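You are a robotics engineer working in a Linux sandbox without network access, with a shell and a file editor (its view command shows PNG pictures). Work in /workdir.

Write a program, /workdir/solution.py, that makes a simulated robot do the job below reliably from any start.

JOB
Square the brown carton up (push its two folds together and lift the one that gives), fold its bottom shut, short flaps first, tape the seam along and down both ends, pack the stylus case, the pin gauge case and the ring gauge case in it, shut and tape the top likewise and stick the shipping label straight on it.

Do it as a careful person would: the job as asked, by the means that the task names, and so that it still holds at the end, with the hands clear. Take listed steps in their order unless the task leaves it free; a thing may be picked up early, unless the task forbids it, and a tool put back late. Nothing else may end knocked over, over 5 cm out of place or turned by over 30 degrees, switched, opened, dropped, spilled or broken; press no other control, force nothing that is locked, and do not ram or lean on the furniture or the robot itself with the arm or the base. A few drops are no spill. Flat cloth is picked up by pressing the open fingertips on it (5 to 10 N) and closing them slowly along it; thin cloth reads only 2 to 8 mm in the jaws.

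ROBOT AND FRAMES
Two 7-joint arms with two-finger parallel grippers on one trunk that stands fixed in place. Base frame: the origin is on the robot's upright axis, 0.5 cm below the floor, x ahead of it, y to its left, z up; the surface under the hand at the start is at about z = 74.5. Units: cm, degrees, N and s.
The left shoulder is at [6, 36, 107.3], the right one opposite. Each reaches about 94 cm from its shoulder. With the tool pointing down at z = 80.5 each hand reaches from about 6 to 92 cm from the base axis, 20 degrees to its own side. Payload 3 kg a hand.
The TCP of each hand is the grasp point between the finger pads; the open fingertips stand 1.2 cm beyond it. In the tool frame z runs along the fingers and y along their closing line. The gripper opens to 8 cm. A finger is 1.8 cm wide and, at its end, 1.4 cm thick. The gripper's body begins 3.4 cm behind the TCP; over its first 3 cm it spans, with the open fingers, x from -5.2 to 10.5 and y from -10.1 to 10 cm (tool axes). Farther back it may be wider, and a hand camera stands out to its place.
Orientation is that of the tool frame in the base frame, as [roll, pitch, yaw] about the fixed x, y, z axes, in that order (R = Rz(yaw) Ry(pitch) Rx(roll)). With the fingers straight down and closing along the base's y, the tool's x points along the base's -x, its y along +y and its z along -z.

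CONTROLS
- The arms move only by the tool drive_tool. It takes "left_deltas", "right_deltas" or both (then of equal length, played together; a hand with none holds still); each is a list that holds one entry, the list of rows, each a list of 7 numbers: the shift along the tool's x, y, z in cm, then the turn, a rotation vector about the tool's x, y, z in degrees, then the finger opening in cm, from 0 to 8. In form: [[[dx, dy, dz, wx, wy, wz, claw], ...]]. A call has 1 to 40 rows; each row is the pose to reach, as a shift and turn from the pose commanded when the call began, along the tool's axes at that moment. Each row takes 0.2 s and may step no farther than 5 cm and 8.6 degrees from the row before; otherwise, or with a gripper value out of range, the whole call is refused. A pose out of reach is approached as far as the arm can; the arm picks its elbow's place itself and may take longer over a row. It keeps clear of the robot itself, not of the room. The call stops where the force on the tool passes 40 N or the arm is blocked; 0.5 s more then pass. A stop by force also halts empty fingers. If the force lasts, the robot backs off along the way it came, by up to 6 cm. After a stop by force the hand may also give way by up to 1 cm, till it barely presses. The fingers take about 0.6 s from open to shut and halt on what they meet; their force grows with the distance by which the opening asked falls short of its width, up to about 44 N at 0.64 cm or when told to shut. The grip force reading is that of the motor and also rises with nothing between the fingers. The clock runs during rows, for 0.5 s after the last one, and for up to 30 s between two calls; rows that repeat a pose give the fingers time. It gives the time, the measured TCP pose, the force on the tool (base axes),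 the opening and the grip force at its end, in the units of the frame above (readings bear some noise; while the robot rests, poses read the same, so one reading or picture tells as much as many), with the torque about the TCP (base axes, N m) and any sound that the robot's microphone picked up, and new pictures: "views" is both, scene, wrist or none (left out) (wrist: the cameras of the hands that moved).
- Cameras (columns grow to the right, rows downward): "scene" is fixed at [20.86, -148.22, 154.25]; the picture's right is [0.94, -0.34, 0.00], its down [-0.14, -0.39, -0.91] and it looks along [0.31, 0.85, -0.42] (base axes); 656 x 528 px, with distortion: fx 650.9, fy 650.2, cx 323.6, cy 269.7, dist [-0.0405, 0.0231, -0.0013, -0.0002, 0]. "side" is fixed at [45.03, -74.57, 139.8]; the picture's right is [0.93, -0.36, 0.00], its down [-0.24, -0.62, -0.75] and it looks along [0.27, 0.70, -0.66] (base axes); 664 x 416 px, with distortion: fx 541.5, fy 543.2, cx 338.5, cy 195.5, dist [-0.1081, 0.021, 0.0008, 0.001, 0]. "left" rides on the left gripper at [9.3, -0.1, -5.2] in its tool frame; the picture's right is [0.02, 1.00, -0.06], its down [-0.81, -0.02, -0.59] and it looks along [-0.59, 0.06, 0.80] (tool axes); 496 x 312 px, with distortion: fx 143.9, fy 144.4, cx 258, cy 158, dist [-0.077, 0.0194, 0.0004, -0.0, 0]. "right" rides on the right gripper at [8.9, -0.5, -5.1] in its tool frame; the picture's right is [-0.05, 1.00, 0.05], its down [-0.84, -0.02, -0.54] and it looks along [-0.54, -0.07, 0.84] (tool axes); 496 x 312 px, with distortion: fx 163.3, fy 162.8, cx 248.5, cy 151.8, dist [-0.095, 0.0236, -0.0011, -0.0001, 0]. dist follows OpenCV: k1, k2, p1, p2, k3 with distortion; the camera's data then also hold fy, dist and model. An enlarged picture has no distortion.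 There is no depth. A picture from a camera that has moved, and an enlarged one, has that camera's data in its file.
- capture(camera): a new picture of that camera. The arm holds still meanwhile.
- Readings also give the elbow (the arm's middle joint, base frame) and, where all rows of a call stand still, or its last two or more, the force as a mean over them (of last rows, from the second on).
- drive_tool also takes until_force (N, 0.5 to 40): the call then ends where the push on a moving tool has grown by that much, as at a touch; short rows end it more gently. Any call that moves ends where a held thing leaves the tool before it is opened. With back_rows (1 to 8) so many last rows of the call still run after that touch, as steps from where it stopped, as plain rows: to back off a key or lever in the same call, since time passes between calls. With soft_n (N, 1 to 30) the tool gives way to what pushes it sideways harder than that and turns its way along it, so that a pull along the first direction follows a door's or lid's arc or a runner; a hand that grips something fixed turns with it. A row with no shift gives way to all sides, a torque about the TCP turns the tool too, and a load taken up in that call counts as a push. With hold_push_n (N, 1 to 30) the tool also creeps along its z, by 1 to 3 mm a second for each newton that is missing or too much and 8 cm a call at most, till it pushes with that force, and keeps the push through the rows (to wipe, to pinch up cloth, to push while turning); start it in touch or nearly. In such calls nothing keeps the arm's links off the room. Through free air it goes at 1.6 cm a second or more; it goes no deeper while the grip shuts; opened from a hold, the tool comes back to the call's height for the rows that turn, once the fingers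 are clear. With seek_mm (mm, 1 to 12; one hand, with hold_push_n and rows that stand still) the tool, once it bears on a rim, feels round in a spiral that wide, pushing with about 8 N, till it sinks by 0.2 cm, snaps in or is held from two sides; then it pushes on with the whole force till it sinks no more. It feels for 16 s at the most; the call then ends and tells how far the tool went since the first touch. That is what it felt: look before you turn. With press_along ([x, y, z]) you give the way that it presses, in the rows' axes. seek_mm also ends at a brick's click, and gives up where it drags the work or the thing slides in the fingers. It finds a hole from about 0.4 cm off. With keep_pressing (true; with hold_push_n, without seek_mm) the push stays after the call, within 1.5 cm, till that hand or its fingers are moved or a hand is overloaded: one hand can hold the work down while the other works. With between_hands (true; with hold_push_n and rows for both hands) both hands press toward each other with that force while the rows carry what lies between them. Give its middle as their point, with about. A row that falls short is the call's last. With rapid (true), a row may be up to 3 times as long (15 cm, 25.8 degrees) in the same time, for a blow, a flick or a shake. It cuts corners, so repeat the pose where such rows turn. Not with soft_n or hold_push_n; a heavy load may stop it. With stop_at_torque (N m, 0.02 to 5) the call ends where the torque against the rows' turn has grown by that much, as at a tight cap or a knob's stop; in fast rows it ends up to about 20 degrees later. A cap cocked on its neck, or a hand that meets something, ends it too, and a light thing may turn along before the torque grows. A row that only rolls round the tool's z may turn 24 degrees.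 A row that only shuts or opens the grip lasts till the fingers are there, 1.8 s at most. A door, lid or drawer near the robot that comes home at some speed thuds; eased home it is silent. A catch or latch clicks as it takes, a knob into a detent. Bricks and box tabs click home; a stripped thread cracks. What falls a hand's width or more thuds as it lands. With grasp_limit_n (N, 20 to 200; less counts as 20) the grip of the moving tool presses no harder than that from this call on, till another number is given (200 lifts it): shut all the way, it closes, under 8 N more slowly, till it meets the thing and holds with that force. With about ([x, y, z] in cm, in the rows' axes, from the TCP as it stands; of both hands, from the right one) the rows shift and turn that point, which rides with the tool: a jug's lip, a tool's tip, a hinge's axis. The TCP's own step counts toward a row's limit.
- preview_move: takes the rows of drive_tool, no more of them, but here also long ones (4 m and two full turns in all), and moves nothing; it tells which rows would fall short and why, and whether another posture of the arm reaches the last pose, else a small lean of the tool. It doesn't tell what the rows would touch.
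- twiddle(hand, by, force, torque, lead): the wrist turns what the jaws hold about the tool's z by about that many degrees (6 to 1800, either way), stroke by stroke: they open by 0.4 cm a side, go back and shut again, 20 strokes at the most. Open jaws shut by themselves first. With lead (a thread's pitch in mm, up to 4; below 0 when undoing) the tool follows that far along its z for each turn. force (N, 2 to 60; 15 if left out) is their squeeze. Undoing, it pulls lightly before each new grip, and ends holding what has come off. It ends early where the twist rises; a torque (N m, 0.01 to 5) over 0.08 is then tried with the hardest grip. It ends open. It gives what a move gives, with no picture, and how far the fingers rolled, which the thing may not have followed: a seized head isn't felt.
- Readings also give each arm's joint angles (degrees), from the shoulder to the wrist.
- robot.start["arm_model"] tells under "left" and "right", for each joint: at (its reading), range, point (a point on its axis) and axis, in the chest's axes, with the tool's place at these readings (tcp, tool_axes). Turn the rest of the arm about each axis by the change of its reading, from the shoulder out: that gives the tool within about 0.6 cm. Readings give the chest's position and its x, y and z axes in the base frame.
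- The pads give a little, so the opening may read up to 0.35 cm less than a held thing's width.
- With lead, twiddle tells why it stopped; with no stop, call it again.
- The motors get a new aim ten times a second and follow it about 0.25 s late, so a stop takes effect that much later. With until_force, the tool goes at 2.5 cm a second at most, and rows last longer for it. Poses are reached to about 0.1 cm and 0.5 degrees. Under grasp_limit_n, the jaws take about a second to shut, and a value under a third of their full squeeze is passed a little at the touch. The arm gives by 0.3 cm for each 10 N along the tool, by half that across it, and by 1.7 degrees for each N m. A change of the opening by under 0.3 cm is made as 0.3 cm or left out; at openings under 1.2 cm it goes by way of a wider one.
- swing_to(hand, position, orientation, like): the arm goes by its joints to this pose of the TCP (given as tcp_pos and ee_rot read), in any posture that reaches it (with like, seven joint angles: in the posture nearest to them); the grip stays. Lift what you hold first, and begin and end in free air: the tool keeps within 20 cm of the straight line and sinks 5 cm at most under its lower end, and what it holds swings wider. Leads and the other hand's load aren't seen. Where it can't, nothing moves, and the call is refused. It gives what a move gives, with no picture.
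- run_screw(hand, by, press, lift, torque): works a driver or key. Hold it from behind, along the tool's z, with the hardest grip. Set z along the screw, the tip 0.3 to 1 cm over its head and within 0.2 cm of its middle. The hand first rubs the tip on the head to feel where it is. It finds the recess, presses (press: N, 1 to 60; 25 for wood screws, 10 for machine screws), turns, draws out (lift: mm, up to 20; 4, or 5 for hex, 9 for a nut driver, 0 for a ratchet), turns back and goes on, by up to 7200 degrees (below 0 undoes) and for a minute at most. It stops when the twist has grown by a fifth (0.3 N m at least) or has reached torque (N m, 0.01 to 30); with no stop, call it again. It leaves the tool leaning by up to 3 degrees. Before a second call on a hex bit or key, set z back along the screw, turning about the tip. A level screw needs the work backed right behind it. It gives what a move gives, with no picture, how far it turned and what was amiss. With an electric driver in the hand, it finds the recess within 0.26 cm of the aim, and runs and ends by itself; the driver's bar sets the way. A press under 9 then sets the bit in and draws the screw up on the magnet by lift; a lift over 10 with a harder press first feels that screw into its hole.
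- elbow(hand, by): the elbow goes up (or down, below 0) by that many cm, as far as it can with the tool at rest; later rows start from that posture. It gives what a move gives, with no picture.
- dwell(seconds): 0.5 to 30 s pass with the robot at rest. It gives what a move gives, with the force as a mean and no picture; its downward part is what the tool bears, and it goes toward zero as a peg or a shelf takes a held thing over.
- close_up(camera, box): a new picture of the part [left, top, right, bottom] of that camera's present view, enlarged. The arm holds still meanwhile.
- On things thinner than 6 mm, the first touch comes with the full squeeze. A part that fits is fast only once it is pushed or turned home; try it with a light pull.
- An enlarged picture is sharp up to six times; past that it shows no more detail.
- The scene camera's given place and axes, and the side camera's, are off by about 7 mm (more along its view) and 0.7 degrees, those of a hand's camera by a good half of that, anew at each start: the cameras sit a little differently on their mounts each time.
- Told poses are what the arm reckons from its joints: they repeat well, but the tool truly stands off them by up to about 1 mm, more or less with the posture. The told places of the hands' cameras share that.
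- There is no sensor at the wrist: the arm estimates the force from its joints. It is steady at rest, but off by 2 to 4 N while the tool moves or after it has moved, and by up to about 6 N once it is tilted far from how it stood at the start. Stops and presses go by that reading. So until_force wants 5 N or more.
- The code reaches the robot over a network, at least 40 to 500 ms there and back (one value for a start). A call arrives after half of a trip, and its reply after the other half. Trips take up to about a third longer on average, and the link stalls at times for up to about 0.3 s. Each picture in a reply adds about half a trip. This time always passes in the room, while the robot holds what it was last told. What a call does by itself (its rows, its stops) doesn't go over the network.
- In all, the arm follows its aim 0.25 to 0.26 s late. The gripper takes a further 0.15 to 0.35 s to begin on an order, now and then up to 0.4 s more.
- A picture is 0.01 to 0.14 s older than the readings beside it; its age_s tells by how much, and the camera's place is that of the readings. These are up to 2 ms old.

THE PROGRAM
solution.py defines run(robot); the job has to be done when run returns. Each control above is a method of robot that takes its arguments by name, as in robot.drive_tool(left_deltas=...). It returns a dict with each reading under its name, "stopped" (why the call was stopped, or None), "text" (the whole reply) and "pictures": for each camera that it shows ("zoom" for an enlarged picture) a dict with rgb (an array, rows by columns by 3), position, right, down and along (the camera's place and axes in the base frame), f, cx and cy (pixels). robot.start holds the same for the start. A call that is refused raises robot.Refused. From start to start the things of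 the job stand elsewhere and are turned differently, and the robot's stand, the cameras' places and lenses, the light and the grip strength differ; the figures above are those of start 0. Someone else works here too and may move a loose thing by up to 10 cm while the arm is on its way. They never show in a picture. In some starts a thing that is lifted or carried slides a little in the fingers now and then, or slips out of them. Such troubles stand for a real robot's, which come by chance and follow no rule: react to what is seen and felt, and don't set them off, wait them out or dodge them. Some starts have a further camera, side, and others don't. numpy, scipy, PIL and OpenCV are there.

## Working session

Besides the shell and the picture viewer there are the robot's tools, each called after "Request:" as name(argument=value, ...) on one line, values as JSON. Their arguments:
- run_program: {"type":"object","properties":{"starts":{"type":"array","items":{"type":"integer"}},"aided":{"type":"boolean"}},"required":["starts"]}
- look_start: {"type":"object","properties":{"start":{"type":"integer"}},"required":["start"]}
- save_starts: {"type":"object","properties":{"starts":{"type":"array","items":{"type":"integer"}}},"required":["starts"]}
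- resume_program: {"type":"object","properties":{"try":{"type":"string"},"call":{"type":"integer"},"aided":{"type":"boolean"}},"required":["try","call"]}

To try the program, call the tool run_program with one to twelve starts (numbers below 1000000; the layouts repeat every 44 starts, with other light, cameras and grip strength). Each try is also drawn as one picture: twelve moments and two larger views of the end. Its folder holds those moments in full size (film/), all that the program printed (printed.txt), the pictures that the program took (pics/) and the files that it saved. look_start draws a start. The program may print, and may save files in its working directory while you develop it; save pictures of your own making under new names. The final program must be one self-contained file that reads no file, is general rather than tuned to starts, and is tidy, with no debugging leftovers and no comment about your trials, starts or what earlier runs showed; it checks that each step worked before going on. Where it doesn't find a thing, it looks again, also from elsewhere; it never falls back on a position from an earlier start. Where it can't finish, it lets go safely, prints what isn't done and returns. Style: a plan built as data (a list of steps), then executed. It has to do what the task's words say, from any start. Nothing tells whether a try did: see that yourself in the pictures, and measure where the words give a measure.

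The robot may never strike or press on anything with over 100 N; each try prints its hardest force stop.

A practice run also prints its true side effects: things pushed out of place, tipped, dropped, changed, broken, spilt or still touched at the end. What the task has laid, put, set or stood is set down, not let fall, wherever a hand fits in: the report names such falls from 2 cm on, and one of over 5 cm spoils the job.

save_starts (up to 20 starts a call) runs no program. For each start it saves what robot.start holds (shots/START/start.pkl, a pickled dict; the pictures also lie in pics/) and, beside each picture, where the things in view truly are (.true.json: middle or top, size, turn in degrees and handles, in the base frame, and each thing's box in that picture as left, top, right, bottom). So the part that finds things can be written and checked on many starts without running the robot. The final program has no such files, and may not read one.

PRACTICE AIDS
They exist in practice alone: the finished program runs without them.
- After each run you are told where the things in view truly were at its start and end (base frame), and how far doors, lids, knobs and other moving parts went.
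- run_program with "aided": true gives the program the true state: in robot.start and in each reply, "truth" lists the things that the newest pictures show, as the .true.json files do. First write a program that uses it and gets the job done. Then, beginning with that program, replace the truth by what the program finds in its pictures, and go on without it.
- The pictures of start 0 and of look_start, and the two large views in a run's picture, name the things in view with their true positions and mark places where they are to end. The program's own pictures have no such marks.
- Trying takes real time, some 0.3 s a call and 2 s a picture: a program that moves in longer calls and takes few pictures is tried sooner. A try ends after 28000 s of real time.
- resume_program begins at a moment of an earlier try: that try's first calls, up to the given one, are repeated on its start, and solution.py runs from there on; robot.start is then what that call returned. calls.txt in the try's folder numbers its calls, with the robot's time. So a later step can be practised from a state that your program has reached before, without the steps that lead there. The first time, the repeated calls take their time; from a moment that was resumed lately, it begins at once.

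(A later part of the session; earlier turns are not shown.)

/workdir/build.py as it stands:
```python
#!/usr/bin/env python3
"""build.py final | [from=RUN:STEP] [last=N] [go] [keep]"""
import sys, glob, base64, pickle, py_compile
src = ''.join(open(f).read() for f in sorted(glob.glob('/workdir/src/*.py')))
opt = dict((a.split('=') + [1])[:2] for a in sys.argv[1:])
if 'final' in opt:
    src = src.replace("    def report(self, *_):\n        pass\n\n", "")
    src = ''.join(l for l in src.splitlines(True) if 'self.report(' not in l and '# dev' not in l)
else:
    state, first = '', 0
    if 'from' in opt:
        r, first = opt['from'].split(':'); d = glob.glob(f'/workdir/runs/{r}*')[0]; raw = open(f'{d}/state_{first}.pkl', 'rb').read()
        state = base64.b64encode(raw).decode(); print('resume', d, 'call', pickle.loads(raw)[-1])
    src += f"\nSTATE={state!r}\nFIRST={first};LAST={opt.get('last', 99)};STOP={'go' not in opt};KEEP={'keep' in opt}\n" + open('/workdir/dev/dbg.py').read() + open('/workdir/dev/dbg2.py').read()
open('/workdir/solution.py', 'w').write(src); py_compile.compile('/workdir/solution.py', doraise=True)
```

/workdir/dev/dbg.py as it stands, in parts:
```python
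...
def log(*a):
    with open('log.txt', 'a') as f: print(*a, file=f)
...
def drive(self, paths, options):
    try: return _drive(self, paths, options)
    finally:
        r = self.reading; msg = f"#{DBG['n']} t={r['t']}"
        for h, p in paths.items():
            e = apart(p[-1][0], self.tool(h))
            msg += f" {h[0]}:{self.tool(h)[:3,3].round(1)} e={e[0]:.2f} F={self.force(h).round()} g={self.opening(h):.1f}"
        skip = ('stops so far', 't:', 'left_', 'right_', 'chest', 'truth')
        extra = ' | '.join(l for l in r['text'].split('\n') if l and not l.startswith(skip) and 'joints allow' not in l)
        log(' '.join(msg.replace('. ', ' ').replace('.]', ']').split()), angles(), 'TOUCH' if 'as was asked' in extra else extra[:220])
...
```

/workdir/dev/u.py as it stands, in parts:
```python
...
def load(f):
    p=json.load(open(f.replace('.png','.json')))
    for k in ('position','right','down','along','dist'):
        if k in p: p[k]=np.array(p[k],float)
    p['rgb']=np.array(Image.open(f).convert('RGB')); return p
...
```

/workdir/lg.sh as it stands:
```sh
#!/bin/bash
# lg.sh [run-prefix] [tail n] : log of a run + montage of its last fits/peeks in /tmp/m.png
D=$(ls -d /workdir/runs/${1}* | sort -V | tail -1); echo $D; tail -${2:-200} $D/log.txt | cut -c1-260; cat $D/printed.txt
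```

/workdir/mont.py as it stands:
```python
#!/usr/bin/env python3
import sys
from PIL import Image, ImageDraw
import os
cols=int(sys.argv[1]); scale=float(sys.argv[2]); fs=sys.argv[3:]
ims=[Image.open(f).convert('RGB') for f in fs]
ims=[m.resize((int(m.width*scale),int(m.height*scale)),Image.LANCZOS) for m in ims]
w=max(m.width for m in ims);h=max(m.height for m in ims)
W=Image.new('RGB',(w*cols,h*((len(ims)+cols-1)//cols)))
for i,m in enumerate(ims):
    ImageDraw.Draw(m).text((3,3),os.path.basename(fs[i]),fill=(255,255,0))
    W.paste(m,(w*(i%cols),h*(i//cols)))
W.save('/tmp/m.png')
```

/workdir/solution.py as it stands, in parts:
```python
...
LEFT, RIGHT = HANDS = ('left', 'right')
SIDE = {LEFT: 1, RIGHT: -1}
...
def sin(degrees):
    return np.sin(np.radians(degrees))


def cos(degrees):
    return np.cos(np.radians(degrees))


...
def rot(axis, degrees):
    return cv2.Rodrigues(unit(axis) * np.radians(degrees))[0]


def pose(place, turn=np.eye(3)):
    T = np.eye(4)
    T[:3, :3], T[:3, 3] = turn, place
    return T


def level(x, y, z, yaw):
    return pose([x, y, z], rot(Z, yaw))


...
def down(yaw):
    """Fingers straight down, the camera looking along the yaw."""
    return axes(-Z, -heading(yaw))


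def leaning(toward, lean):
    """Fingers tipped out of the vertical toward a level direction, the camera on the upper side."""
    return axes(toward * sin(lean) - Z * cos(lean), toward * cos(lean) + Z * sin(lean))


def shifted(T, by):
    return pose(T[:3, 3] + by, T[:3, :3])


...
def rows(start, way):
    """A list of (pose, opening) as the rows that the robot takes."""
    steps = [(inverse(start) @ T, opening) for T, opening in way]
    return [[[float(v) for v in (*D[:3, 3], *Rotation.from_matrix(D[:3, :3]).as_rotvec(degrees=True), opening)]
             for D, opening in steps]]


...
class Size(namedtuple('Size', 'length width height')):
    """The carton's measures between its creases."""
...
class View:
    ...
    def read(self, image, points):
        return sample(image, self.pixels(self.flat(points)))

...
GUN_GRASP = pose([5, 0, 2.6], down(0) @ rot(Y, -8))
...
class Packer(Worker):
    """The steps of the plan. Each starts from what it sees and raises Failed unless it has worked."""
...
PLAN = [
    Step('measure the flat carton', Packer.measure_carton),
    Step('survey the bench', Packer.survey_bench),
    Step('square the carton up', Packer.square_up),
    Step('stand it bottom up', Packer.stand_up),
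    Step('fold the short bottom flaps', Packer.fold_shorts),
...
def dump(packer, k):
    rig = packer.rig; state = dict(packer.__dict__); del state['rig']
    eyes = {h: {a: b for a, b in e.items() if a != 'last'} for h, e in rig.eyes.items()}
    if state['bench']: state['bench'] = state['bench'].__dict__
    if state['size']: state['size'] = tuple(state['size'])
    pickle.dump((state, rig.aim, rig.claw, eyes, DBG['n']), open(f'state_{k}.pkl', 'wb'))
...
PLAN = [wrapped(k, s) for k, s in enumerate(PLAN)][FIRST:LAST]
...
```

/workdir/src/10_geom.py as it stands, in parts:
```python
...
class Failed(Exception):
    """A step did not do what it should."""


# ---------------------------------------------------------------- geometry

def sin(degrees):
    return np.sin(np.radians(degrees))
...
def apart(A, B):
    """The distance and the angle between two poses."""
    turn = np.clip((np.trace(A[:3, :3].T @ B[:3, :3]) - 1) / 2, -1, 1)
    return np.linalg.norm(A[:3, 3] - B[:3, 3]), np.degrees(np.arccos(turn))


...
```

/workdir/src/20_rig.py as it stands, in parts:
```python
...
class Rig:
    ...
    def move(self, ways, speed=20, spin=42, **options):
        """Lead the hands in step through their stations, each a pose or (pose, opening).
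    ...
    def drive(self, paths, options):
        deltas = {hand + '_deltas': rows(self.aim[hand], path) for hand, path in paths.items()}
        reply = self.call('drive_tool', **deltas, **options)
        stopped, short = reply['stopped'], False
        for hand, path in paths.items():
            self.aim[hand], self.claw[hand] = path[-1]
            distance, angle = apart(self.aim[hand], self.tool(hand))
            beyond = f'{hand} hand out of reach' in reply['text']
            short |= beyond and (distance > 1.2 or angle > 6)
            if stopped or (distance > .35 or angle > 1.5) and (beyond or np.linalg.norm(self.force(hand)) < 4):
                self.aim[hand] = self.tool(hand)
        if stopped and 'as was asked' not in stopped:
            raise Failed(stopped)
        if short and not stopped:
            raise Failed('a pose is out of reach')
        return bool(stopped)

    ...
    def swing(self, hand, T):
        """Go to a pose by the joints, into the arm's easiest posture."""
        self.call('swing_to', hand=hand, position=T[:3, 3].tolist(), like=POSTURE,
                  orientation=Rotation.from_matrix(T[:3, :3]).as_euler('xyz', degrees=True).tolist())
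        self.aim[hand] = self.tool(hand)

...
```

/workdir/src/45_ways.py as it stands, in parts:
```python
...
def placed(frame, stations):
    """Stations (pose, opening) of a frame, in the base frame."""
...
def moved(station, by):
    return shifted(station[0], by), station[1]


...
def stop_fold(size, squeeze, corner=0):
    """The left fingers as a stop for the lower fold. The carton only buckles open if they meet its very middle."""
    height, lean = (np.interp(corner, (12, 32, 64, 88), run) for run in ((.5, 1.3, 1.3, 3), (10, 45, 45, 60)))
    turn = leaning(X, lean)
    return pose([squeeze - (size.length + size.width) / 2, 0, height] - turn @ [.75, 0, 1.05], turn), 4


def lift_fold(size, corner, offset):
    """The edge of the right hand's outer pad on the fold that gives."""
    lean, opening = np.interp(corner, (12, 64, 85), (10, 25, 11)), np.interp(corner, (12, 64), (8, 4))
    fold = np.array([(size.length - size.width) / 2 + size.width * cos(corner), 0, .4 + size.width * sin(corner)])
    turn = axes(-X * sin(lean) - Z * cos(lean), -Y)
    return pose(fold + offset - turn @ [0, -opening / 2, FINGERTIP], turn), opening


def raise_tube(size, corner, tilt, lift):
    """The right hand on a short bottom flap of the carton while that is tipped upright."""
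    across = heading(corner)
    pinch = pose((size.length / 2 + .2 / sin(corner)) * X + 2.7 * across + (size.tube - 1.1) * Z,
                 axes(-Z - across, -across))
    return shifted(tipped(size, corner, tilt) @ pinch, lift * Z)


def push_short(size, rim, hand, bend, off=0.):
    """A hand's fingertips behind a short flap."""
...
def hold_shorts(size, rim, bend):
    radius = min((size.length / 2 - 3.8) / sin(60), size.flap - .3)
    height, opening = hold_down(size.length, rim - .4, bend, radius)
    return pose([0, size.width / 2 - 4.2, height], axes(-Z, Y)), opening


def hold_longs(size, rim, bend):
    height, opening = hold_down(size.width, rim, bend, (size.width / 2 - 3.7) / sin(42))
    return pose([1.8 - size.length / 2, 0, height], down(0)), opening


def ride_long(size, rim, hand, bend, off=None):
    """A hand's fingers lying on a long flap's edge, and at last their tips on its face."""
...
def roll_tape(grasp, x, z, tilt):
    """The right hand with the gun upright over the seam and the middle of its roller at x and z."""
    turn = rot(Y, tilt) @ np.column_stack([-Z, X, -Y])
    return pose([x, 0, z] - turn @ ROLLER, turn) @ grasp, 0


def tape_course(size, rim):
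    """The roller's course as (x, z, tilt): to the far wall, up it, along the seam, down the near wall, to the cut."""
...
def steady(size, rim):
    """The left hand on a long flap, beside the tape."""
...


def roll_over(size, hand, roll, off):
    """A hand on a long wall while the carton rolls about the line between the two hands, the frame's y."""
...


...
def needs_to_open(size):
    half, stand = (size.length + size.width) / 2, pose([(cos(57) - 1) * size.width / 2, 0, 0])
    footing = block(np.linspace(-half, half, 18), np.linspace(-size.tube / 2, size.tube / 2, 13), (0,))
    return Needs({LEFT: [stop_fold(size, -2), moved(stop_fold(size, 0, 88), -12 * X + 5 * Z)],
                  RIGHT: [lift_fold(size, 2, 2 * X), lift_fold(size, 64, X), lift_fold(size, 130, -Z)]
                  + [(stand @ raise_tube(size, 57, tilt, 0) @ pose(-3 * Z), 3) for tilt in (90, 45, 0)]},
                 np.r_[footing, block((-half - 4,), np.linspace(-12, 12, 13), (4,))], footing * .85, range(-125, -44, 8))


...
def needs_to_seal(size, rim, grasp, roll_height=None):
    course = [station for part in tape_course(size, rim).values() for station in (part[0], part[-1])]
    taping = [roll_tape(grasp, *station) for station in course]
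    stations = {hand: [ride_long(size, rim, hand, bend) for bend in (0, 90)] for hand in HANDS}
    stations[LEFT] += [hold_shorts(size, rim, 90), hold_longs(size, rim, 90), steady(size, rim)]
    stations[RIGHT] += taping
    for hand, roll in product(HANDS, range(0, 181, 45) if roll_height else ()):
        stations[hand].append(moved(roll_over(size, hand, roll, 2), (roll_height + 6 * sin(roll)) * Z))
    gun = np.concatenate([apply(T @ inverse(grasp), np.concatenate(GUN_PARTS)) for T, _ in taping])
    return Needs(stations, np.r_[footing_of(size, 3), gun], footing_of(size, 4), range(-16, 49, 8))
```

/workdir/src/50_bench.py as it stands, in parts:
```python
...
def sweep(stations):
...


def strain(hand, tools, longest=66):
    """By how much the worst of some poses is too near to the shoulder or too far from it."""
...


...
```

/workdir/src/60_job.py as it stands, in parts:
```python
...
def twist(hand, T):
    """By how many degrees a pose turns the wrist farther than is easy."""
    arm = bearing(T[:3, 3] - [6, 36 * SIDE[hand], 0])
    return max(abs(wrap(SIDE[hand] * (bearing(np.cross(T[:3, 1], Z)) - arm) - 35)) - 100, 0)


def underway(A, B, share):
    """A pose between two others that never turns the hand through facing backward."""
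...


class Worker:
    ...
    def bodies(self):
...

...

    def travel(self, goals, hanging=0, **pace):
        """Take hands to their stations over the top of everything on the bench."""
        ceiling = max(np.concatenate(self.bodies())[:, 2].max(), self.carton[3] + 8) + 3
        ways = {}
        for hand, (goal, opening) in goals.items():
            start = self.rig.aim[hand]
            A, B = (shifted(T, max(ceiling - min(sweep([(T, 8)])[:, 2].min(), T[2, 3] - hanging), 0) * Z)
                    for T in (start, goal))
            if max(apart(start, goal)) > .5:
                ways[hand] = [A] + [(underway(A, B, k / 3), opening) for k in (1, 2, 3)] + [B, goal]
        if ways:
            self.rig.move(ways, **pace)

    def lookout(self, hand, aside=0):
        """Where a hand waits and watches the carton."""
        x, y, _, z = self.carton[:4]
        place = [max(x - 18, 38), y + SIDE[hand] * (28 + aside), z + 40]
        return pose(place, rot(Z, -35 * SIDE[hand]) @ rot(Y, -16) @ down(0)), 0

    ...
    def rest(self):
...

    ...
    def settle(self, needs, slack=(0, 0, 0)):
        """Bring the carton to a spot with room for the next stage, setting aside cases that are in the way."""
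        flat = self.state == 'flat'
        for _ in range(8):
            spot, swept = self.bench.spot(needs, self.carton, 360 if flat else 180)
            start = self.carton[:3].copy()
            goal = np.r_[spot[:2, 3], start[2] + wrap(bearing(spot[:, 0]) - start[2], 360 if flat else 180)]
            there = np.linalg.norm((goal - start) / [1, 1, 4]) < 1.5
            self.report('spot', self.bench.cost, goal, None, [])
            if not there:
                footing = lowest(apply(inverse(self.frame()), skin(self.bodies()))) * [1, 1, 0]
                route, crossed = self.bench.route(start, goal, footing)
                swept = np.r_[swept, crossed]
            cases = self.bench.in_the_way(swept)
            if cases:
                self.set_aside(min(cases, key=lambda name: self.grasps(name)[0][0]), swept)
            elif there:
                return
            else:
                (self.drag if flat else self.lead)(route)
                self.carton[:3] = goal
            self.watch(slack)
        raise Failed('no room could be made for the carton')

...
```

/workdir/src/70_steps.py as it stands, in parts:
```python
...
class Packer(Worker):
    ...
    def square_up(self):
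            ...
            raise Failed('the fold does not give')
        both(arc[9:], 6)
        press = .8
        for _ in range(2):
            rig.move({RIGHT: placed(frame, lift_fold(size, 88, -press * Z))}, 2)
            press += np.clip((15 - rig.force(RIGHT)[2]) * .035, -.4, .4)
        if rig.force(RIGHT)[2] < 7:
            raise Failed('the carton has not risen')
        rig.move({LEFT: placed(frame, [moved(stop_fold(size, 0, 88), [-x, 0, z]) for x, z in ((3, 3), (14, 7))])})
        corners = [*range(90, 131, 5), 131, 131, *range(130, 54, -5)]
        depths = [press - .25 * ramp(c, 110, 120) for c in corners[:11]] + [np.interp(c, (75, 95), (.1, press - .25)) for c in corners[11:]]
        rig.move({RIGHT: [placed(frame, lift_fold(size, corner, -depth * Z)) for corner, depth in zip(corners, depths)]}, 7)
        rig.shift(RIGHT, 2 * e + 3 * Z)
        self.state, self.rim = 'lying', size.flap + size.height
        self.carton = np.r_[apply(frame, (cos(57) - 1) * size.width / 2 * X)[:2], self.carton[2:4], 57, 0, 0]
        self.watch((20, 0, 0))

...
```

```bash
cd /workdir && python3 - <<'E'
p='src/45_ways.py'; s=open(p).read()
s=s.replace('''(12, 32, 64, 88), run) for run in ((.5, 1.3, 1.3, 3), (10, 45, 45, 60)))
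    turn = leaning(X, lean)
    return pose([squeeze - (size.length + size.width) / 2, 0, height] - turn @ [.75, 0, 1.05], turn), 4
''','''(12, 64, 88), run) for run in ((.5, .9, 4.5), (10, 20, 37)))
    turn = rot(Y, -lean) @ down(0)
    return pose([squeeze - (size.length + size.width) / 2, 0, height] - turn @ [-.75, 0, 1.05], turn), 4
''')
s=s.replace("moved(stop_fold(size, 0, 88), -12 * X + 5 * Z)]","stop_fold(size, 0, 88), moved(stop_fold(size, 0, 88), -13 * X + 6 * Z)]")
open(p,'w').write(s)
p='src/60_job.py'; s=open(p).read()
s=s.replace("- arm) - 35)) - 100, 0)","- arm) + 30)) - 110, 0)")
open(p,'w').write(s)
E
cat > xp.sh <<'E'
#!/bin/bash
# xp.sh [build args] <<E : dev build with an appended experiment that may redefine run / PLAN
/workdir/build.py "$@"; cat >> /workdir/solution.py; python3 -m py_compile /workdir/solution.py
E
chmod +x xp.sh
./xp.sh <<'E'
def run(robot):
    p = Packer(robot); rig = p.rig
    size = p.size = Size(19.7, 14.4, 9.8); rim = size.flap + size.height
    p.carton = np.array([58, -12, 0, 74.5, 90, 0, 0]); p.state = 'standing'; p.rim = rim
    p.rest()
    st = pose([(cos(57) - 1) * size.width / 2, 0, 0])
    seqs = [('stop', LEFT, (-125, -90, -45), [stop_fold(size, 0, c) for c in (0, 64, 88)] + [moved(stop_fold(size, 0, 88), -13 * X + 6 * Z)]),
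            ('lift', RIGHT, (-125, -90, -45), [lift_fold(size, c, 0) for c in (2, 30, 64, 90, 130)]),
            ('raise', RIGHT, (-125, -90, -45), [(st @ raise_tube(size, 57, t, 2), 3) for t in (90, 60, 30, 0)])]
    for h in HANDS:
        seqs += [('short', h, (58, 74, 90, 106, 122), [push_short(size, rim, h, 0, 4), push_short(size, rim, h, 110)]),
                 ('ride', h, (-16, 0, 16, 32, 48), [ride_long(size, rim, h, b) for b in (0, 45, 90)]),
                 ('roll', h, (-16, 0, 16, 32, 48), [moved(roll_over(size, h, r, 0), (9 + 6 * sin(r)) * Z) for r in range(0, 181, 30)])]
    seqs += [('holds', LEFT, (-16, 16, 48), [hold_shorts(size, rim, 90)]), ('steady', LEFT, (-16, 0, 16, 32, 48), [hold_longs(size, rim, 90), steady(size, rim)]),
             ('tape', RIGHT, (-16, 0, 16, 32, 48), [roll_tape(GUN_GRASP, *s) for part in tape_course(size, rim).values() for s in (part[0], part[-1])])]
    out = []
    for name, h, yaws, way in seqs:
        for x, y, yaw in product((46, 56, 66), (-30, -12, 6), yaws):
            Ts = [T for T, _ in placed(level(x, y, 74.5, yaw), way)]
            A = rig.aim[h]; B = shifted(Ts[0], max(106 - Ts[0][2, 3], 0) * Z)
            full = [underway(A, B, k / 3) for k in (1, 2, 3)] + Ts
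            try: text = robot.preview_move(**{h + '_deltas': rows(A, [(T, 0) for T in full])})['text']
            except robot.Refused as e: text = 'REFUSED ' + str(e)
            out.append((name, h, x, y, yaw, Ts, text))
    pickle.dump(out, open('prev.pkl', 'wb'))
E
```

```text
(no output)
```

Request:
run_program(starts=[2])

```text
start 2: the program ran to its end; ended at 125 s after 469 calls; force stops 0; side effects: none; picture: runs/052_start2/film.png
truly, at the start (base frame, cm): brown carton middle [64.6, -13.0, 75.0], turned -87.0 degrees; stylus case middle [64.8, 15.0, 76.2], turned -15.0 degrees; brown carton inside top [60.2, -13.2, 82.4], turned -87.0 degrees; pin gauge case middle [62.2, 3.1, 76.4], turned -134.0 degrees; ring gauge case middle [76.2, 5.6, 76.5], turned -95.0 degrees; shipping label middle [86.7, 12.5, 82.4], turned -100.0 degrees; brown carton back bottom flap middle [56.6, -27.9, 75.9], turned to 0.0 degrees (shut 90.0, open 0.0); brown carton right bottom flap middle [57.2, -30.5, 75.3], turned to -0.0 degrees (shut 90.0, open 0.0); brown carton back wall middle [65.3, -27.4, 75.9], turned to 178.0 degrees (shut 90.0, open 0.0); brown carton right wall middle [65.5, -30.1, 75.3], turned to 2.0 degrees (shut 90.0, open 0.0); brown carton front bottom flap middle [55.9, -13.5, 75.0], turned to 0.0 degrees (shut 90.0, open 0.0); brown carton left bottom flap middle [56.1, -10.8, 75.7], turned to 0.0 degrees (shut 90.0, open 0.0); brown carton back top flap middle [74.0, -27.0, 75.9], turned to 0.0 degrees (shut 90.0, open 0.0); brown carton right top flap middle [73.8, -29.6, 75.3], turned to -0.0 degrees (shut 90.0, open 0.0); brown carton left wall middle [64.5, -10.4, 75.7], turned to 2.0 degrees (shut 90.0, open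 0.0); brown carton front top flap middle [73.3, -12.6, 75.0], turned to 0.0 degrees (shut 90.0, open 0.0)
truly, at the end (base frame, cm): brown carton middle [64.6, -13.0, 75.0], turned -87.0 degrees; stylus case middle [64.8, 15.0, 76.2], turned -15.0 degrees; brown carton inside top [60.2, -13.2, 82.4], turned -87.0 degrees; pin gauge case middle [62.2, 3.1, 76.4], turned -134.0 degrees; ring gauge case middle [76.2, 5.6, 76.5], turned -95.0 degrees; shipping label middle [86.7, 12.5, 82.4], turned -100.0 degrees; brown carton back bottom flap middle [56.6, -27.9, 75.9], turned to 0.0 degrees (shut 90.0, open 0.0); brown carton right bottom flap middle [57.2, -30.5, 75.3], turned to -0.0 degrees (shut 90.0, open 0.0)
truly, parts that move: brown carton back bottom flap turns from 90 (shut) to 0 (open) degrees: 0 at the start, 0 to 0 on the way, 0 at the end; brown carton right bottom flap turns from 90 (shut) to 0 (open) degrees: -0 at the start, -0 to -0 on the way, -0 at the end; brown carton back wall turns from 90 (shut) to 0 (open) degrees: 178 at the start, 178 to 178 on the way, 178 at the end; brown carton right wall turns from 90 (shut) to 0 (open) degrees: 2 at the start, 2 to 2 on the way, 2 at the end; brown carton front bottom flap turns from 90 (shut) to 0 (open) degrees: 0 at the start, 0 to 0 on the way, 0 at the end; brown carton left bottom flap turns from 90 (shut) to 0 (open) degrees: 0 at the start, 0 to 0 on the way, 0 at the end; brown carton back top flap turns from 90 (shut) to 0 (open) degrees: 0 at the start, 0 to 0 on the way, 0 at the end; brown carton right top flap turns from 90 (shut) to 0 (open) degrees: -0 at the start, -0 to -0 on the way, -0 at the end
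```

```bash
cd /workdir && cat > dev/prev.py <<'E'
exec(open('/workdir/dev/off.py').read())
import re,collections
out=pickle.load(open(sorted(glob.glob('/workdir/runs/*/prev.pkl'))[-1],'rb'))
tab=collections.OrderedDict()
for name,h,x,y,yaw,Ts,text in out:
    m=re.findall(r'short by ([\d.]+) cm and ([\d.]+) deg',text)
    j=''.join(sorted(set(re.findall(r'joint (\d) at',text))))
    s=strain(h,np.array(Ts))
    c='.' if not m else f"{j or '?'}:{max(float(a)+float(b)/4 for a,b in m):.0f}"
    if 'REFUSED' in text: c='R'
    tab.setdefault((name,h[0],yaw),[]).append(f"{c+('*' if s>2 else ''):7s}")
print('cols x=46,56,66 * y=-30,-12,6')
for k,v in tab.items():
    if any(c.strip() not in('.','.*') for c in v): print(f'{k[0]:6s}{k[1]} {k[2]:4d}',''.join(v))
E
python3 dev/prev.py; python3 -c "
import pickle,glob
o=pickle.load(open(sorted(glob.glob('/workdir/runs/*/prev.pkl'))[-1],'rb'))
print(o[0][-1][:300]); print(max((x[-1] for x in o),key=len)[:600])"
```

```text
cols x=46,56,66 * y=-30,-12,6
stop  l -125 .      .      .      ?:1*   .      .      ?:12*  ?:1*   ?:10*  
stop  l  -45 .      ?:1*   ?:11*  .      .*     .*     .      .      .*     
raise r -125 ?:5*   ?:4*   ?:6    4:6*   .*     .      .      .      ?:5    
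raise r  -90 4:6*   ?:12*  ?:10   .*     .*     .      .*     .*     .*     
raise r  -45 .      .*     .*     .      .*     ?:5*   ?:6*   ?:8*   ?:13*  
short l   58 .      .      .      .*     .      .      ?:16*  ?:2*   .*     
short l  122 .      .      4:2*   .      .      .*     .      .      .      
ride  l   32 5:7    5:6    .*     5:2    .      .      .      .      .      
ride  l   48 5:15   5:10   5:1*   5:14   5:6    .      5:11   5:4    .      
roll  l  -16 .      .      .      .*     .      .      ?:10*  .*     .*     
roll  l   32 ?:9    .      .*     ?:11   .      .      .      .      .      
roll  l   48 ?:7    ?:6    ?:11*  ?:1    ?:10   .      ?:4    ?:10   .      
short r   58 .*     4:4*   .*     .      .*     .      .      .      .      
short r  122 .      .      .      .      .      .      ?:9*   .*     .*     
ride  r   48 .      .      .      .*     .      .      ?:14*  ?:11*  ?:16*  
roll  r   16 .      .      .      .      .      .      ?:2*   .*     .*     
roll  r   32 .      .      .      .*     .      .*     ?:3*   ?:1*   ?:5*   
roll  r   48 .      .      .      ?:4*   ?:3*   ?:12*  ?:2*   ?:9*   ?:4*   
holds l  -16 .      .      .      ?:4*   .      .      ?:13*  .      .      
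holds l   16 .      .      .      ?:2*   .      .      ?:10*  .      .      
holds l   48 .      .      .      ?:2*   .      .      ?:8*   .      .      
steadyl  -16 .      .      .      .*     .      .      ?:5*   .      .      
steadyl    0 ?:1    .      .      .*     .      .      ?:7*   .      .      
steadyl   16 ?:3    .      .      ?:3*   .      .      ?:10*  .      .      
steadyl   32 ?:5*   .      .*     ?:6*   .      .      ?:13*  .      .      
steadyl   48 ?:6*   .      .*     ?:10*  .      .      ?:17*  .*     .      
tape  r  -16 4:17*  ?:4*   5:7    4:4*   .*     5:5    .*     .*     .      
tape  r    0 ?:4*   4:11*  .*     .*     4:3*   .*     .*     .*     ?:7*   
tape  r   16 .*     4:4*   .*     .      .*     .*     ?:20*  ?:18*  ?:26*  
tape  r   32 .      .*     .*     .*     .*     ?:14*  ?:24*  ?:27*  ?:1*   
tape  r   48 .      .      .*     ?:3*   ?:11*  ?:25*  ?:24*  ?:29*  ?:5*   
every row is in reach
right hand would fall short: row 9, 10, 11, 12, 13, 14, 15 (row 9: joint 4 at its end (1 is at the shoulder); short by 12.0 cm and 19.0 degrees; no clear posture reaches the last pose from here; it does with the tool turned by [-12.0, 3.0, -9.0] degrees about the base axes)
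```

```bash
cd /workdir && sed -i 's/range(-16, 49, 8))/range(-12, 25, 6))/' src/45_ways.py && sed -i 's|there = np.linalg.norm((goal - start) / \[1, 1, 4\]) < 1.5|there = np.linalg.norm((goal - start) / [1, 1, 5]) < 1.6|' src/60_job.py && ./build.py from=050:2
```

```text
resume /workdir/runs/050_start2 call 24
```

Request:
resume_program(try="050_start2", call=24, aided=true)

```text
start 2: the program ran to its end; ended at 94 s after 25 calls; force stops 0; side effects: none; picture: runs/053_start2/film.png
truly, at the start (base frame, cm): brown carton middle [64.6, -13.0, 75.0], turned -87.0 degrees; stylus case middle [64.8, 15.0, 76.2], turned -15.0 degrees; brown carton inside top [60.2, -13.2, 82.4], turned -87.0 degrees; pin gauge case middle [62.2, 3.1, 76.4], turned -134.0 degrees; ring gauge case middle [76.2, 5.6, 76.5], turned -95.0 degrees; shipping label middle [86.7, 12.5, 82.4], turned -100.0 degrees; brown carton back bottom flap middle [56.6, -27.9, 75.9], turned to 0.0 degrees (shut 90.0, open 0.0); brown carton right bottom flap middle [57.2, -30.5, 75.3], turned to -0.0 degrees (shut 90.0, open 0.0); brown carton back wall middle [65.3, -27.4, 75.9], turned to 178.0 degrees (shut 90.0, open 0.0); brown carton right wall middle [65.5, -30.1, 75.3], turned to 2.0 degrees (shut 90.0, open 0.0); brown carton front bottom flap middle [55.9, -13.5, 75.0], turned to 0.0 degrees (shut 90.0, open 0.0); brown carton left bottom flap middle [56.1, -10.8, 75.7], turned to 0.0 degrees (shut 90.0, open 0.0); brown carton back top flap middle [74.0, -27.0, 75.9], turned to 0.0 degrees (shut 90.0, open 0.0); brown carton right top flap middle [73.8, -29.6, 75.3], turned to -0.0 degrees (shut 90.0, open 0.0); brown carton left wall middle [64.5, -10.4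, 75.7], turned to 2.0 degrees (shut 90.0, open 0.0); brown carton front top flap middle [73.3, -12.6, 75.0], turned to 0.0 degrees (shut 90.0, open 0.0)
truly, at the end (base frame, cm): brown carton middle [51.4, -19.4, 75.0], turned -67.0 degrees; stylus case middle [64.8, 15.0, 76.2], turned -15.0 degrees; brown carton inside top [47.3, -21.1, 82.4], turned -67.0 degrees; pin gauge case middle [62.2, 3.1, 76.4], turned -134.0 degrees; ring gauge case middle [76.2, 5.6, 76.5], turned -95.0 degrees; shipping label middle [86.7, 12.5, 82.4], turned -100.0 degrees; brown carton back bottom flap middle [46.2, -29.6, 87.8], turned to 0.1 degrees (shut 90.0, open 0.0); brown carton back wall middle [54.3, -26.2, 87.8], turned to 121.1 degrees (shut 90.0, open 0.0); brown carton right bottom flap middle [49.0, -35.2, 81.3], turned to -0.0 degrees (shut 90.0, open 0.0); brown carton right wall middle [56.7, -32.0, 81.3], turned to 58.9 degrees (shut 90.0, open 0.0); brown carton back top flap middle [62.3, -22.9, 87.8], turned to 0.1 degrees (shut 90.0, open 0.0); brown carton left wall middle [49.0, -13.6, 81.5], turned to 58.9 degrees (shut 90.0, open 0.0); brown carton right top flap middle [64.4, -28.8, 81.3], turned to -0.0 degrees (shut 90.0, open 0.0); brown carton left bottom flap middle [41.3, -16.8, 81.5], turned to 0.0 degrees (shut 90.0, open 0.0); brown carton left top flap middle [56.6, -10.4, 81.5], turned to 0.0 degrees (shut 90.0, open 0.0); brown carton front bottom flap middle [43.4, -22.8, 75.0], turned to 0.0 degrees (shut 90.0, open 0.0)
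truly, parts that move: brown carton back bottom flap turns from 90 (shut) to 0 (open) degrees: 0 at the start, 0 to 0.1 on the way, 0.1 at the end; brown carton right bottom flap turns from 90 (shut) to 0 (open) degrees: -0 at the start, -0 to -0 on the way, -0 at the end; brown carton back wall turns from 90 (shut) to 0 (open) degrees: 178 at the start, 92.4 to 178 on the way, 121.1 at the end; brown carton right wall turns from 90 (shut) to 0 (open) degrees: 2 at the start, 2 to 87.6 on the way, 58.9 at the end; brown carton front bottom flap turns from 90 (shut) to 0 (open) degrees: 0 at the start, 0 to 0 on the way, 0 at the end; brown carton left bottom flap turns from 90 (shut) to 0 (open) degrees: 0 at the start, 0 to 0 on the way, 0 at the end; brown carton back top flap turns from 90 (shut) to 0 (open) degrees: 0 at the start, 0 to 0.1 on the way, 0.1 at the end; brown carton right top flap turns from 90 (shut) to 0 (open) degrees: -0 at the start, -0 to -0 on the way, -0 at the end
```

```bash
cd /workdir && ./lg.sh 053 40
```

```text
/workdir/runs/053_start2
== 2 square the carton up (call 24)
#25 t=40.4 l:[ 46.9 7.7 114.8] e=0.07 F=[-2 1 0] g=0.0 r:[ 46.8 -48.3 114.7] e=0.19 F=[ 1 1 -0] g=0.0  
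   carton 0.98 64.92 -20.41 -87.45 74.86 33.91 24.39 14.35 
   spot 3.90 54.00 -26.00 -61.00 
#28 t=46.6 r:[ 64.8 -20.4 78.9] e=0.08 F=[ 0 2 -1] g=8.0 l:[ 46.9 11.6 114.9] e=0.02 F=[-2 0 -1] g=0.0 lw=2 rw=2 
#29 t=48.4 r:[ 64.9 -20.4 77.3] e=0.37 F=[-4 1 10] g=8.0 lw=2 rw=2 
#30 t=55.6 r:[ 54.1 -26.2 77.3] e=0.45 F=[ 2 -1 10] g=8.0 lw=2 rw=2 
#31 t=56.5 r:[ 53.9 -26 80.8] e=0.14 F=[0 3 1] g=8.0 lw=2 rw=2 
#32 t=60.5 l:[ 38 2 114.9] e=0.05 F=[-0 0 1] g=0.0 r:[ 37.8 -54 114.8] e=0.18 F=[-1 2 -1] g=0.0  
   carton 0.93 54.25 -26.39 -67.36 74.86 33.91 24.39 14.35 
   spot 2.68 54.00 -26.00 -61.00 
#35 t=66.2 l:[46.9 -9 79.3] e=0.06 F=[-1 1 -0] g=4.0 r:[ 59.8 -39.9 80.6] e=0.09 F=[-0 1 1] g=8.0 lw=2 rw=2 
#36 t=67.6 l:[47 -8.9 76.2] e=0.07 F=[-1 0 0] g=4.0 r:[ 59.9 -39.8 77.7] e=0.07 F=[-0 2 2] g=8.0 lw=2 rw=2 
#37 t=69.1 l:[ 47.3 -10 76.2] e=0.30 F=[-3 7 2] g=4.0 r:[ 59.4 -39 77.7] e=0.36 F=[ 2 -5 -1] g=8.0 lw=2 rw=2 
#38 t=70.9 l:[ 47.4 -10 76.2] e=0.28 F=[-3 7 2] g=4.0 r:[ 59.4 -38.9 79.6] e=0.34 F=[ 2 -5 0] g=8.0 lw=2 rw=2 
#39 t=72.7 l:[ 47.5 -10.2 76.2] e=0.73 F=[-10 21 7] g=4.0 r:[ 59.4 -38.8 79.9] e=0.97 F=[ 7 -16 2] g=8.0 lw=11 rw=11 
#40 t=76.8 l:[47.3 -9.8 76.3] e=0.34 F=[-5 7 0] g=4.0 r:[ 58.4 -36.5 87.3] e=0.49 F=[ 3 -7 6] g=5.6 lw=45 rw=45 
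#41 t=79.8 l:[47 -9.1 79.8] e=0.15 F=[-3 5 1] g=4.0 r:[ 54.9 -27.8 91.2] e=0.35 F=[ 0 -3 10] g=4.0 lw=87 rw=87 
#42 t=80.9 r:[ 54.9 -27.8 91.1] e=0.77 F=[-4 -4 23] g=4.0 lw=87 rw=87 
#43 t=81.9 r:[ 54.9 -27.8 91.1] e=0.53 F=[ 0 -2 18] g=4.0 lw=87 rw=87 
#44 t=83.6 l:[41.8 3.3 86.8] e=0.11 F=[-0 -0 -0] g=4.0 lw=88 rw=88 
#45 t=90.2 r:[ 57.8 -34.8 88.9] e=0.05 F=[0 2 0] g=4.7 lw=59 rw=59 
#46 t=91.2 r:[ 58.4 -36.6 91.9] e=0.12 F=[-1 1 -0] g=4.7 lw=59 rw=59 
#47 t=93.3 l:[40.8 3.7 99.9] e=15.29 F=[-1 1 -0] g=0.0 r:[ 51.6 -41.6 100.8] e=21.82 F=[-0 2 0] g=0.0 lw=59 rw=59 left hand out of reach, approached as far as the arm can: row 5 (row 5: joint 7 at its end (1 is at the shoulder); short by 1.0 cm and 2.0 degrees
!! Failed('a pose is out of reach') ['square_up:1369', 'watch:1019', 'rest:1011', 'travel:998']
```

```bash
cd /workdir && python3 - <<'E'
p='dev/dbg.py'; s=open(p).read()
s=s.replace('''        skip = (''','''            q = np.array(r[h + '_joint angles'])
            if min((q - [-100, -99, -100, 6, -100, -33, -209]).min(), ([100, 99, 100, 174, 100, 179, 119] - q).min()) < 6: msg += f" q={q.round()}"
        skip = (''')
open(p,'w').write(s)
E
./xp.sh from=050:2 <<'E'
def run(robot):
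    p = Packer(robot); rig = p.rig
    for h in HANDS: log(h, rig.reading[h + '_joint angles'])
E
```

```text
resume /workdir/runs/050_start2 call 24
```

```bash
cd /workdir && tail -4 runs/053_start2/calls.txt; ls runs/053_start2 runs/053_start2/film; ./mont.py 2 1 $(ls runs/053_start2/film/* | tail -2)
```

```text
46 91.2 s drive_tool
47 93.3 s drive_tool
48 93.6 s capture
49 94.0 s close_up
runs/053_start2:
calls.txt
film
film.png
fit_026_carton.jpg
fit_027_carton.jpg
fit_033_carton.jpg
fit_034_carton.jpg
log.txt
pics
printed.txt
solution.py
state_2.pkl

runs/053_start2/film:
00_37s.png
01_47s.png
02_56s.png
03_56s.png
04_61s.png
05_66s.png
06_73s.png
07_80s.png
08_90s.png
09_90s.png
10_94s.png
11_94s.png
```

View /tmp/m.png

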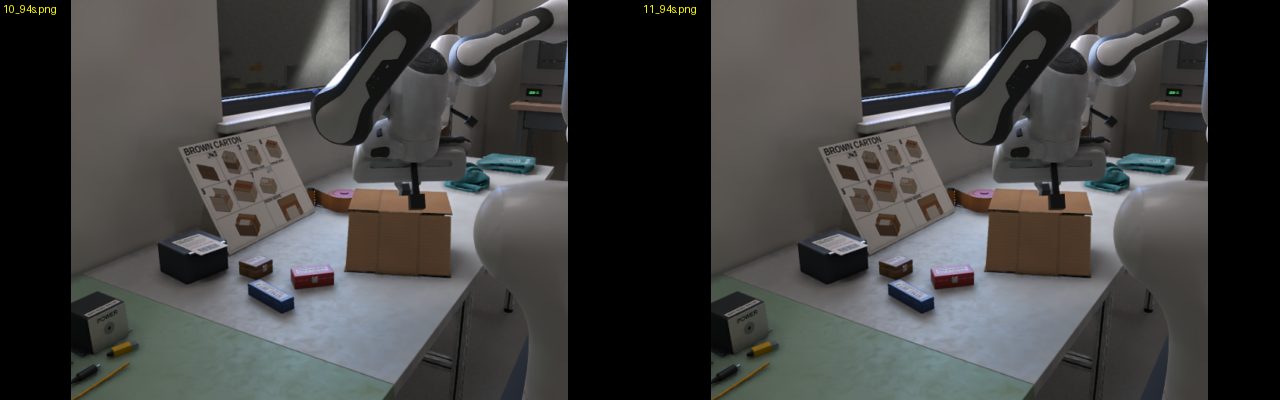

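```bash
cd /workdir && tail -5 solution.py && grep -n "q=" dev/dbg.py | head -3
```

```text
    except Exception: log('!! crash', traceback.format_exc()[-600:])
    if KEEP: pickle.dump(DBG, open('data.pkl', 'wb'))
def run(robot):
    p = Packer(robot); rig = p.rig
    for h in HANDS: log(h, rig.reading[h + '_joint angles'])
25:            if min((q - [-100, -99, -100, 6, -100, -33, -209]).min(), ([100, 99, 100, 174, 100, 179, 119] - q).min()) < 6: msg += f" q={q.round()}"
```

Request:
resume_program(try="053_start2", call=46)

```text
start 2: the program ran to its end; ended at 91 s after 0 calls; force stops 0; side effects: none; picture: runs/054_start2/film.png
truly, at the start (base frame, cm): brown carton middle [64.6, -13.0, 75.0], turned -87.0 degrees; stylus case middle [64.8, 15.0, 76.2], turned -15.0 degrees; brown carton inside top [60.2, -13.2, 82.4], turned -87.0 degrees; pin gauge case middle [62.2, 3.1, 76.4], turned -134.0 degrees; ring gauge case middle [76.2, 5.6, 76.5], turned -95.0 degrees; shipping label middle [86.7, 12.5, 82.4], turned -100.0 degrees; brown carton back bottom flap middle [56.6, -27.9, 75.9], turned to 0.0 degrees (shut 90.0, open 0.0); brown carton right bottom flap middle [57.2, -30.5, 75.3], turned to -0.0 degrees (shut 90.0, open 0.0); brown carton back wall middle [65.3, -27.4, 75.9], turned to 178.0 degrees (shut 90.0, open 0.0); brown carton right wall middle [65.5, -30.1, 75.3], turned to 2.0 degrees (shut 90.0, open 0.0); brown carton front bottom flap middle [55.9, -13.5, 75.0], turned to 0.0 degrees (shut 90.0, open 0.0); brown carton left bottom flap middle [56.1, -10.8, 75.7], turned to 0.0 degrees (shut 90.0, open 0.0); brown carton back top flap middle [74.0, -27.0, 75.9], turned to 0.0 degrees (shut 90.0, open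 0.0); brown carton right top flap middle [73.8, -29.6, 75.3], turned to -0.0 degrees (shut 90.0, open 0.0); brown carton left wall middle [64.5, -10.4, 75.7], turned to 2.0 degrees (shut 90.0, open 0.0); brown carton front top flap middle [73.3, -12.6, 75.0], turned to 0.0 degrees (shut 90.0, open 0.0)
truly, at the end (base frame, cm): brown carton middle [51.4, -19.4, 75.0], turned -67.0 degrees; stylus case middle [64.8, 15.0, 76.2], turned -15.0 degrees; brown carton inside top [47.3, -21.1, 82.4], turned -67.0 degrees; pin gauge case middle [62.2, 3.1, 76.4], turned -134.0 degrees; ring gauge case middle [76.2, 5.6, 76.5], turned -95.0 degrees; shipping label middle [86.7, 12.5, 82.4], turned -100.0 degrees; brown carton right wall middle [56.7, -32.0, 81.3], turned to 58.9 degrees (shut 90.0, open 0.0); brown carton back wall middle [54.3, -26.2, 87.8], turned to 121.1 degrees (shut 90.0, open 0.0); brown carton right bottom flap middle [49.0, -35.2, 81.3], turned to -0.0 degrees (shut 90.0, open 0.0); brown carton right top flap middle [64.4, -28.8, 81.3], turned to -0.0 degrees (shut 90.0, open 0.0); brown carton back bottom flap middle [46.2, -29.6, 87.8], turned to 0.1 degrees (shut 90.0, open 0.0); brown carton back top flap middle [62.3, -22.9, 87.8], turned to 0.1 degrees (shut 90.0, open 0.0); brown carton left wall middle [49.0, -13.6, 81.5], turned to 58.9 degrees (shut 90.0, open 0.0); brown carton left bottom flap middle [41.3, -16.8, 81.5], turned to 0.0 degrees (shut 90.0, open 0.0); brown carton left top flap middle [56.6, -10.4, 81.5], turned to 0.0 degrees (shut 90.0, open 0.0); brown carton front bottom flap middle [43.4, -22.8, 75.0], turned to 0.0 degrees (shut 90.0, open 0.0)
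truly, parts that move: brown carton back bottom flap turns from 90 (shut) to 0 (open) degrees: 0 at the start, 0 to 0.1 on the way, 0.1 at the end; brown carton right bottom flap turns from 90 (shut) to 0 (open) degrees: -0 at the start, -0 to -0 on the way, -0 at the end; brown carton back wall turns from 90 (shut) to 0 (open) degrees: 178 at the start, 92.4 to 178 on the way, 121.1 at the end; brown carton right wall turns from 90 (shut) to 0 (open) degrees: 2 at the start, 2 to 87.6 on the way, 58.9 at the end; brown carton front bottom flap turns from 90 (shut) to 0 (open) degrees: 0 at the start, 0 to 0 on the way, 0 at the end; brown carton left bottom flap turns from 90 (shut) to 0 (open) degrees: 0 at the start, 0 to 0 on the way, 0 at the end; brown carton back top flap turns from 90 (shut) to 0 (open) degrees: 0 at the start, 0 to 0.1 on the way, 0.1 at the end; brown carton right top flap turns from 90 (shut) to 0 (open) degrees: -0 at the start, -0 to -0 on the way, -0 at the end
```

```bash
cd /workdir && ./lg.sh 054 5
```

```text
/workdir/runs/054_start2
left [29.1, 19.7, -4.4, 149.5, -56.1, -31.0, 16.7]
right [106.6, -37.3, -109.5, 123.7, -18.5, 54.8, -14.5]
```

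```bash
cd /workdir && python3 - <<'E'
p='src/10_geom.py'; s=open(p).read()
s=s.replace('''    """A step did not do what it should."""
''','''    """A step did not do what it should."""


class OutOfReach(Failed):
    """An arm could not follow its way."""
''')
open(p,'w').write(s)
p='src/20_rig.py'; s=open(p).read()
s=s.replace("raise Failed('a pose is out of reach')","raise OutOfReach('a pose is out of reach')")
open(p,'w').write(s)
p='src/60_job.py'; s=open(p).read()
a=s.index("    def travel("); b=s.index("    def lookout(")
s=s[:a]+'''    def way_to(self, hand, station, hanging):
        """A way over the top of everything on the bench, for a hand with a load that hangs so far."""
        ceiling = max(np.concatenate(self.bodies())[:, 2].max(), self.carton[3] + 8) + 3
        start, (goal, opening) = self.rig.aim[hand], station
        A, B = (shifted(T, max(ceiling - min(sweep([(T, 8)])[:, 2].min(), T[2, 3] - hanging), 0) * Z)
                for T in (start, goal))
        return [A] + [(underway(A, B, k / 3), opening) for k in (1, 2, 3)] + [B, goal]

    def travel(self, goals, hanging=0, **pace):
        """Take hands to their stations; an arm that can't follow in a line goes by its joints."""
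        hands = [hand for hand in goals if max(apart(self.rig.aim[hand], goals[hand][0])) > .5]
        try:
            if hands:
                self.rig.move({hand: self.way_to(hand, goals[hand], hanging) for hand in hands}, **pace)
        except OutOfReach:
            for hand in sorted(hands, key=lambda hand: -goals[hand][0][2, 3]):
                way = self.way_to(hand, goals[hand], hanging)
                if len(hands) > 1:
                    self.travel({hand: goals[hand]}, hanging, **pace)
                else:
                    self.rig.swing(hand, shifted(way[-2], 5 * Z))
                    self.rig.move({hand: way[-3:]}, **pace)

'''+s[b:]
open(p,'w').write(s)
p='src/70_steps.py'; s=open(p).read()
s=s.replace("[moved(stop_fold(size, 0, 88), [-x, 0, z]) for x, z in ((3, 3), (14, 7))]","[moved(stop_fold(size, -4, 80), 2 * Z), moved(stop_fold(size, -13), 16 * Z)]")
open(p,'w').write(s)
p='src/45_ways.py'; s=open(p).read()
s=s.replace("stop_fold(size, 0, 88), moved(stop_fold(size, 0, 88), -13 * X + 6 * Z)]","stop_fold(size, 0, 64), stop_fold(size, 0, 88), moved(stop_fold(size, -4, 80), 2 * Z)]")
open(p,'w').write(s)
E
./build.py from=050:2
```

```text
resume /workdir/runs/050_start2 call 24
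```

Request:
resume_program(try="050_start2", call=24, aided=true)

```text
start 2: the program ran to its end; ended at 99 s after 26 calls; force stops 1, the hardest at 40 N; side effects: parcel right is still touched; parcel back is still touched; parcel left is still touched; picture: runs/055_start2/film.png
truly, at the start (base frame, cm): brown carton middle [64.6, -13.0, 75.0], turned -87.0 degrees; stylus case middle [64.8, 15.0, 76.2], turned -15.0 degrees; brown carton inside top [60.2, -13.2, 82.4], turned -87.0 degrees; pin gauge case middle [62.2, 3.1, 76.4], turned -134.0 degrees; ring gauge case middle [76.2, 5.6, 76.5], turned -95.0 degrees; shipping label middle [86.7, 12.5, 82.4], turned -100.0 degrees; brown carton back bottom flap middle [56.6, -27.9, 75.9], turned to 0.0 degrees (shut 90.0, open 0.0); brown carton right bottom flap middle [57.2, -30.5, 75.3], turned to -0.0 degrees (shut 90.0, open 0.0); brown carton back wall middle [65.3, -27.4, 75.9], turned to 178.0 degrees (shut 90.0, open 0.0); brown carton right wall middle [65.5, -30.1, 75.3], turned to 2.0 degrees (shut 90.0, open 0.0); brown carton front bottom flap middle [55.9, -13.5, 75.0], turned to 0.0 degrees (shut 90.0, open 0.0); brown carton left bottom flap middle [56.1, -10.8, 75.7], turned to 0.0 degrees (shut 90.0, open 0.0); brown carton back top flap middle [74.0, -27.0, 75.9], turned to 0.0 degrees (shut 90.0, open 0.0); brown carton right top flap middle [73.8, -29.6, 75.3], turned to -0.0 degrees (shut 90.0, open 0.0); brown carton left wall middle [64.5, -10.4, 75.7], turned to 2.0 degrees (shut 90.0, open 0.0); brown carton front top flap middle [73.3, -12.6, 75.0], turned to 0.0 degrees (shut 90.0, open 0.0)
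truly, at the end (base frame, cm): brown carton middle [50.7, -19.5, 75.0], turned -62.0 degrees; stylus case middle [64.8, 15.0, 76.2], turned -15.0 degrees; brown carton inside top [46.8, -21.6, 82.4], turned -62.0 degrees; pin gauge case middle [62.2, 3.1, 76.4], turned -134.0 degrees; ring gauge case middle [76.2, 5.6, 76.5], turned -95.0 degrees; shipping label middle [86.7, 12.5, 82.4], turned -100.0 degrees; brown carton left wall middle [46.2, -11.1, 82.4], turned to 86.5 degrees (shut 90.0, open 0.0); brown carton back wall middle [51.1, -20.3, 89.8], turned to 93.5 degrees (shut 90.0, open 0.0); brown carton left bottom flap middle [38.9, -14.9, 82.4], turned to 0.0 degrees (shut 90.0, open 0.0); brown carton right wall middle [55.6, -28.8, 82.4], turned to 86.5 degrees (shut 90.0, open 0.0); brown carton left top flap middle [53.6, -7.2, 82.4], turned to 0.0 degrees (shut 90.0, open 0.0); brown carton back bottom flap middle [43.4, -24.4, 89.8], turned to 0.0 degrees (shut 90.0, open 0.0); brown carton back top flap middle [58.8, -16.2, 89.8], turned to 0.0 degrees (shut 90.0, open 0.0); brown carton right bottom flap middle [48.2, -32.7, 82.4], turned to -0.0 degrees (shut 90.0, open 0.0); brown carton right top flap middle [63.0, -24.9, 82.4], turned to -0.0 degrees (shut 90.0, open 0.0); brown carton front bottom flap middle [43.0, -23.6, 75.0], turned to 0.0 degrees (shut 90.0, open 0.0)
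truly, parts that move: brown carton back bottom flap turns from 90 (shut) to 0 (open) degrees: 0 at the start, 0 to 0 on the way, 0 at the end; brown carton right bottom flap turns from 90 (shut) to 0 (open) degrees: -0 at the start, -0 to -0 on the way, -0 at the end; brown carton back wall turns from 90 (shut) to 0 (open) degrees: 178 at the start, 93.5 to 178 on the way, 93.5 at the end; brown carton right wall turns from 90 (shut) to 0 (open) degrees: 2 at the start, 2 to 86.5 on the way, 86.5 at the end; brown carton front bottom flap turns from 90 (shut) to 0 (open) degrees: 0 at the start, 0 to 0 on the way, 0 at the end; brown carton left bottom flap turns from 90 (shut) to 0 (open) degrees: 0 at the start, 0 to 0 on the way, 0 at the end; brown carton back top flap turns from 90 (shut) to 0 (open) degrees: 0 at the start, 0 to 0 on the way, 0 at the end; brown carton right top flap turns from 90 (shut) to 0 (open) degrees: -0 at the start, -0 to -0 on the way, -0 at the end
```

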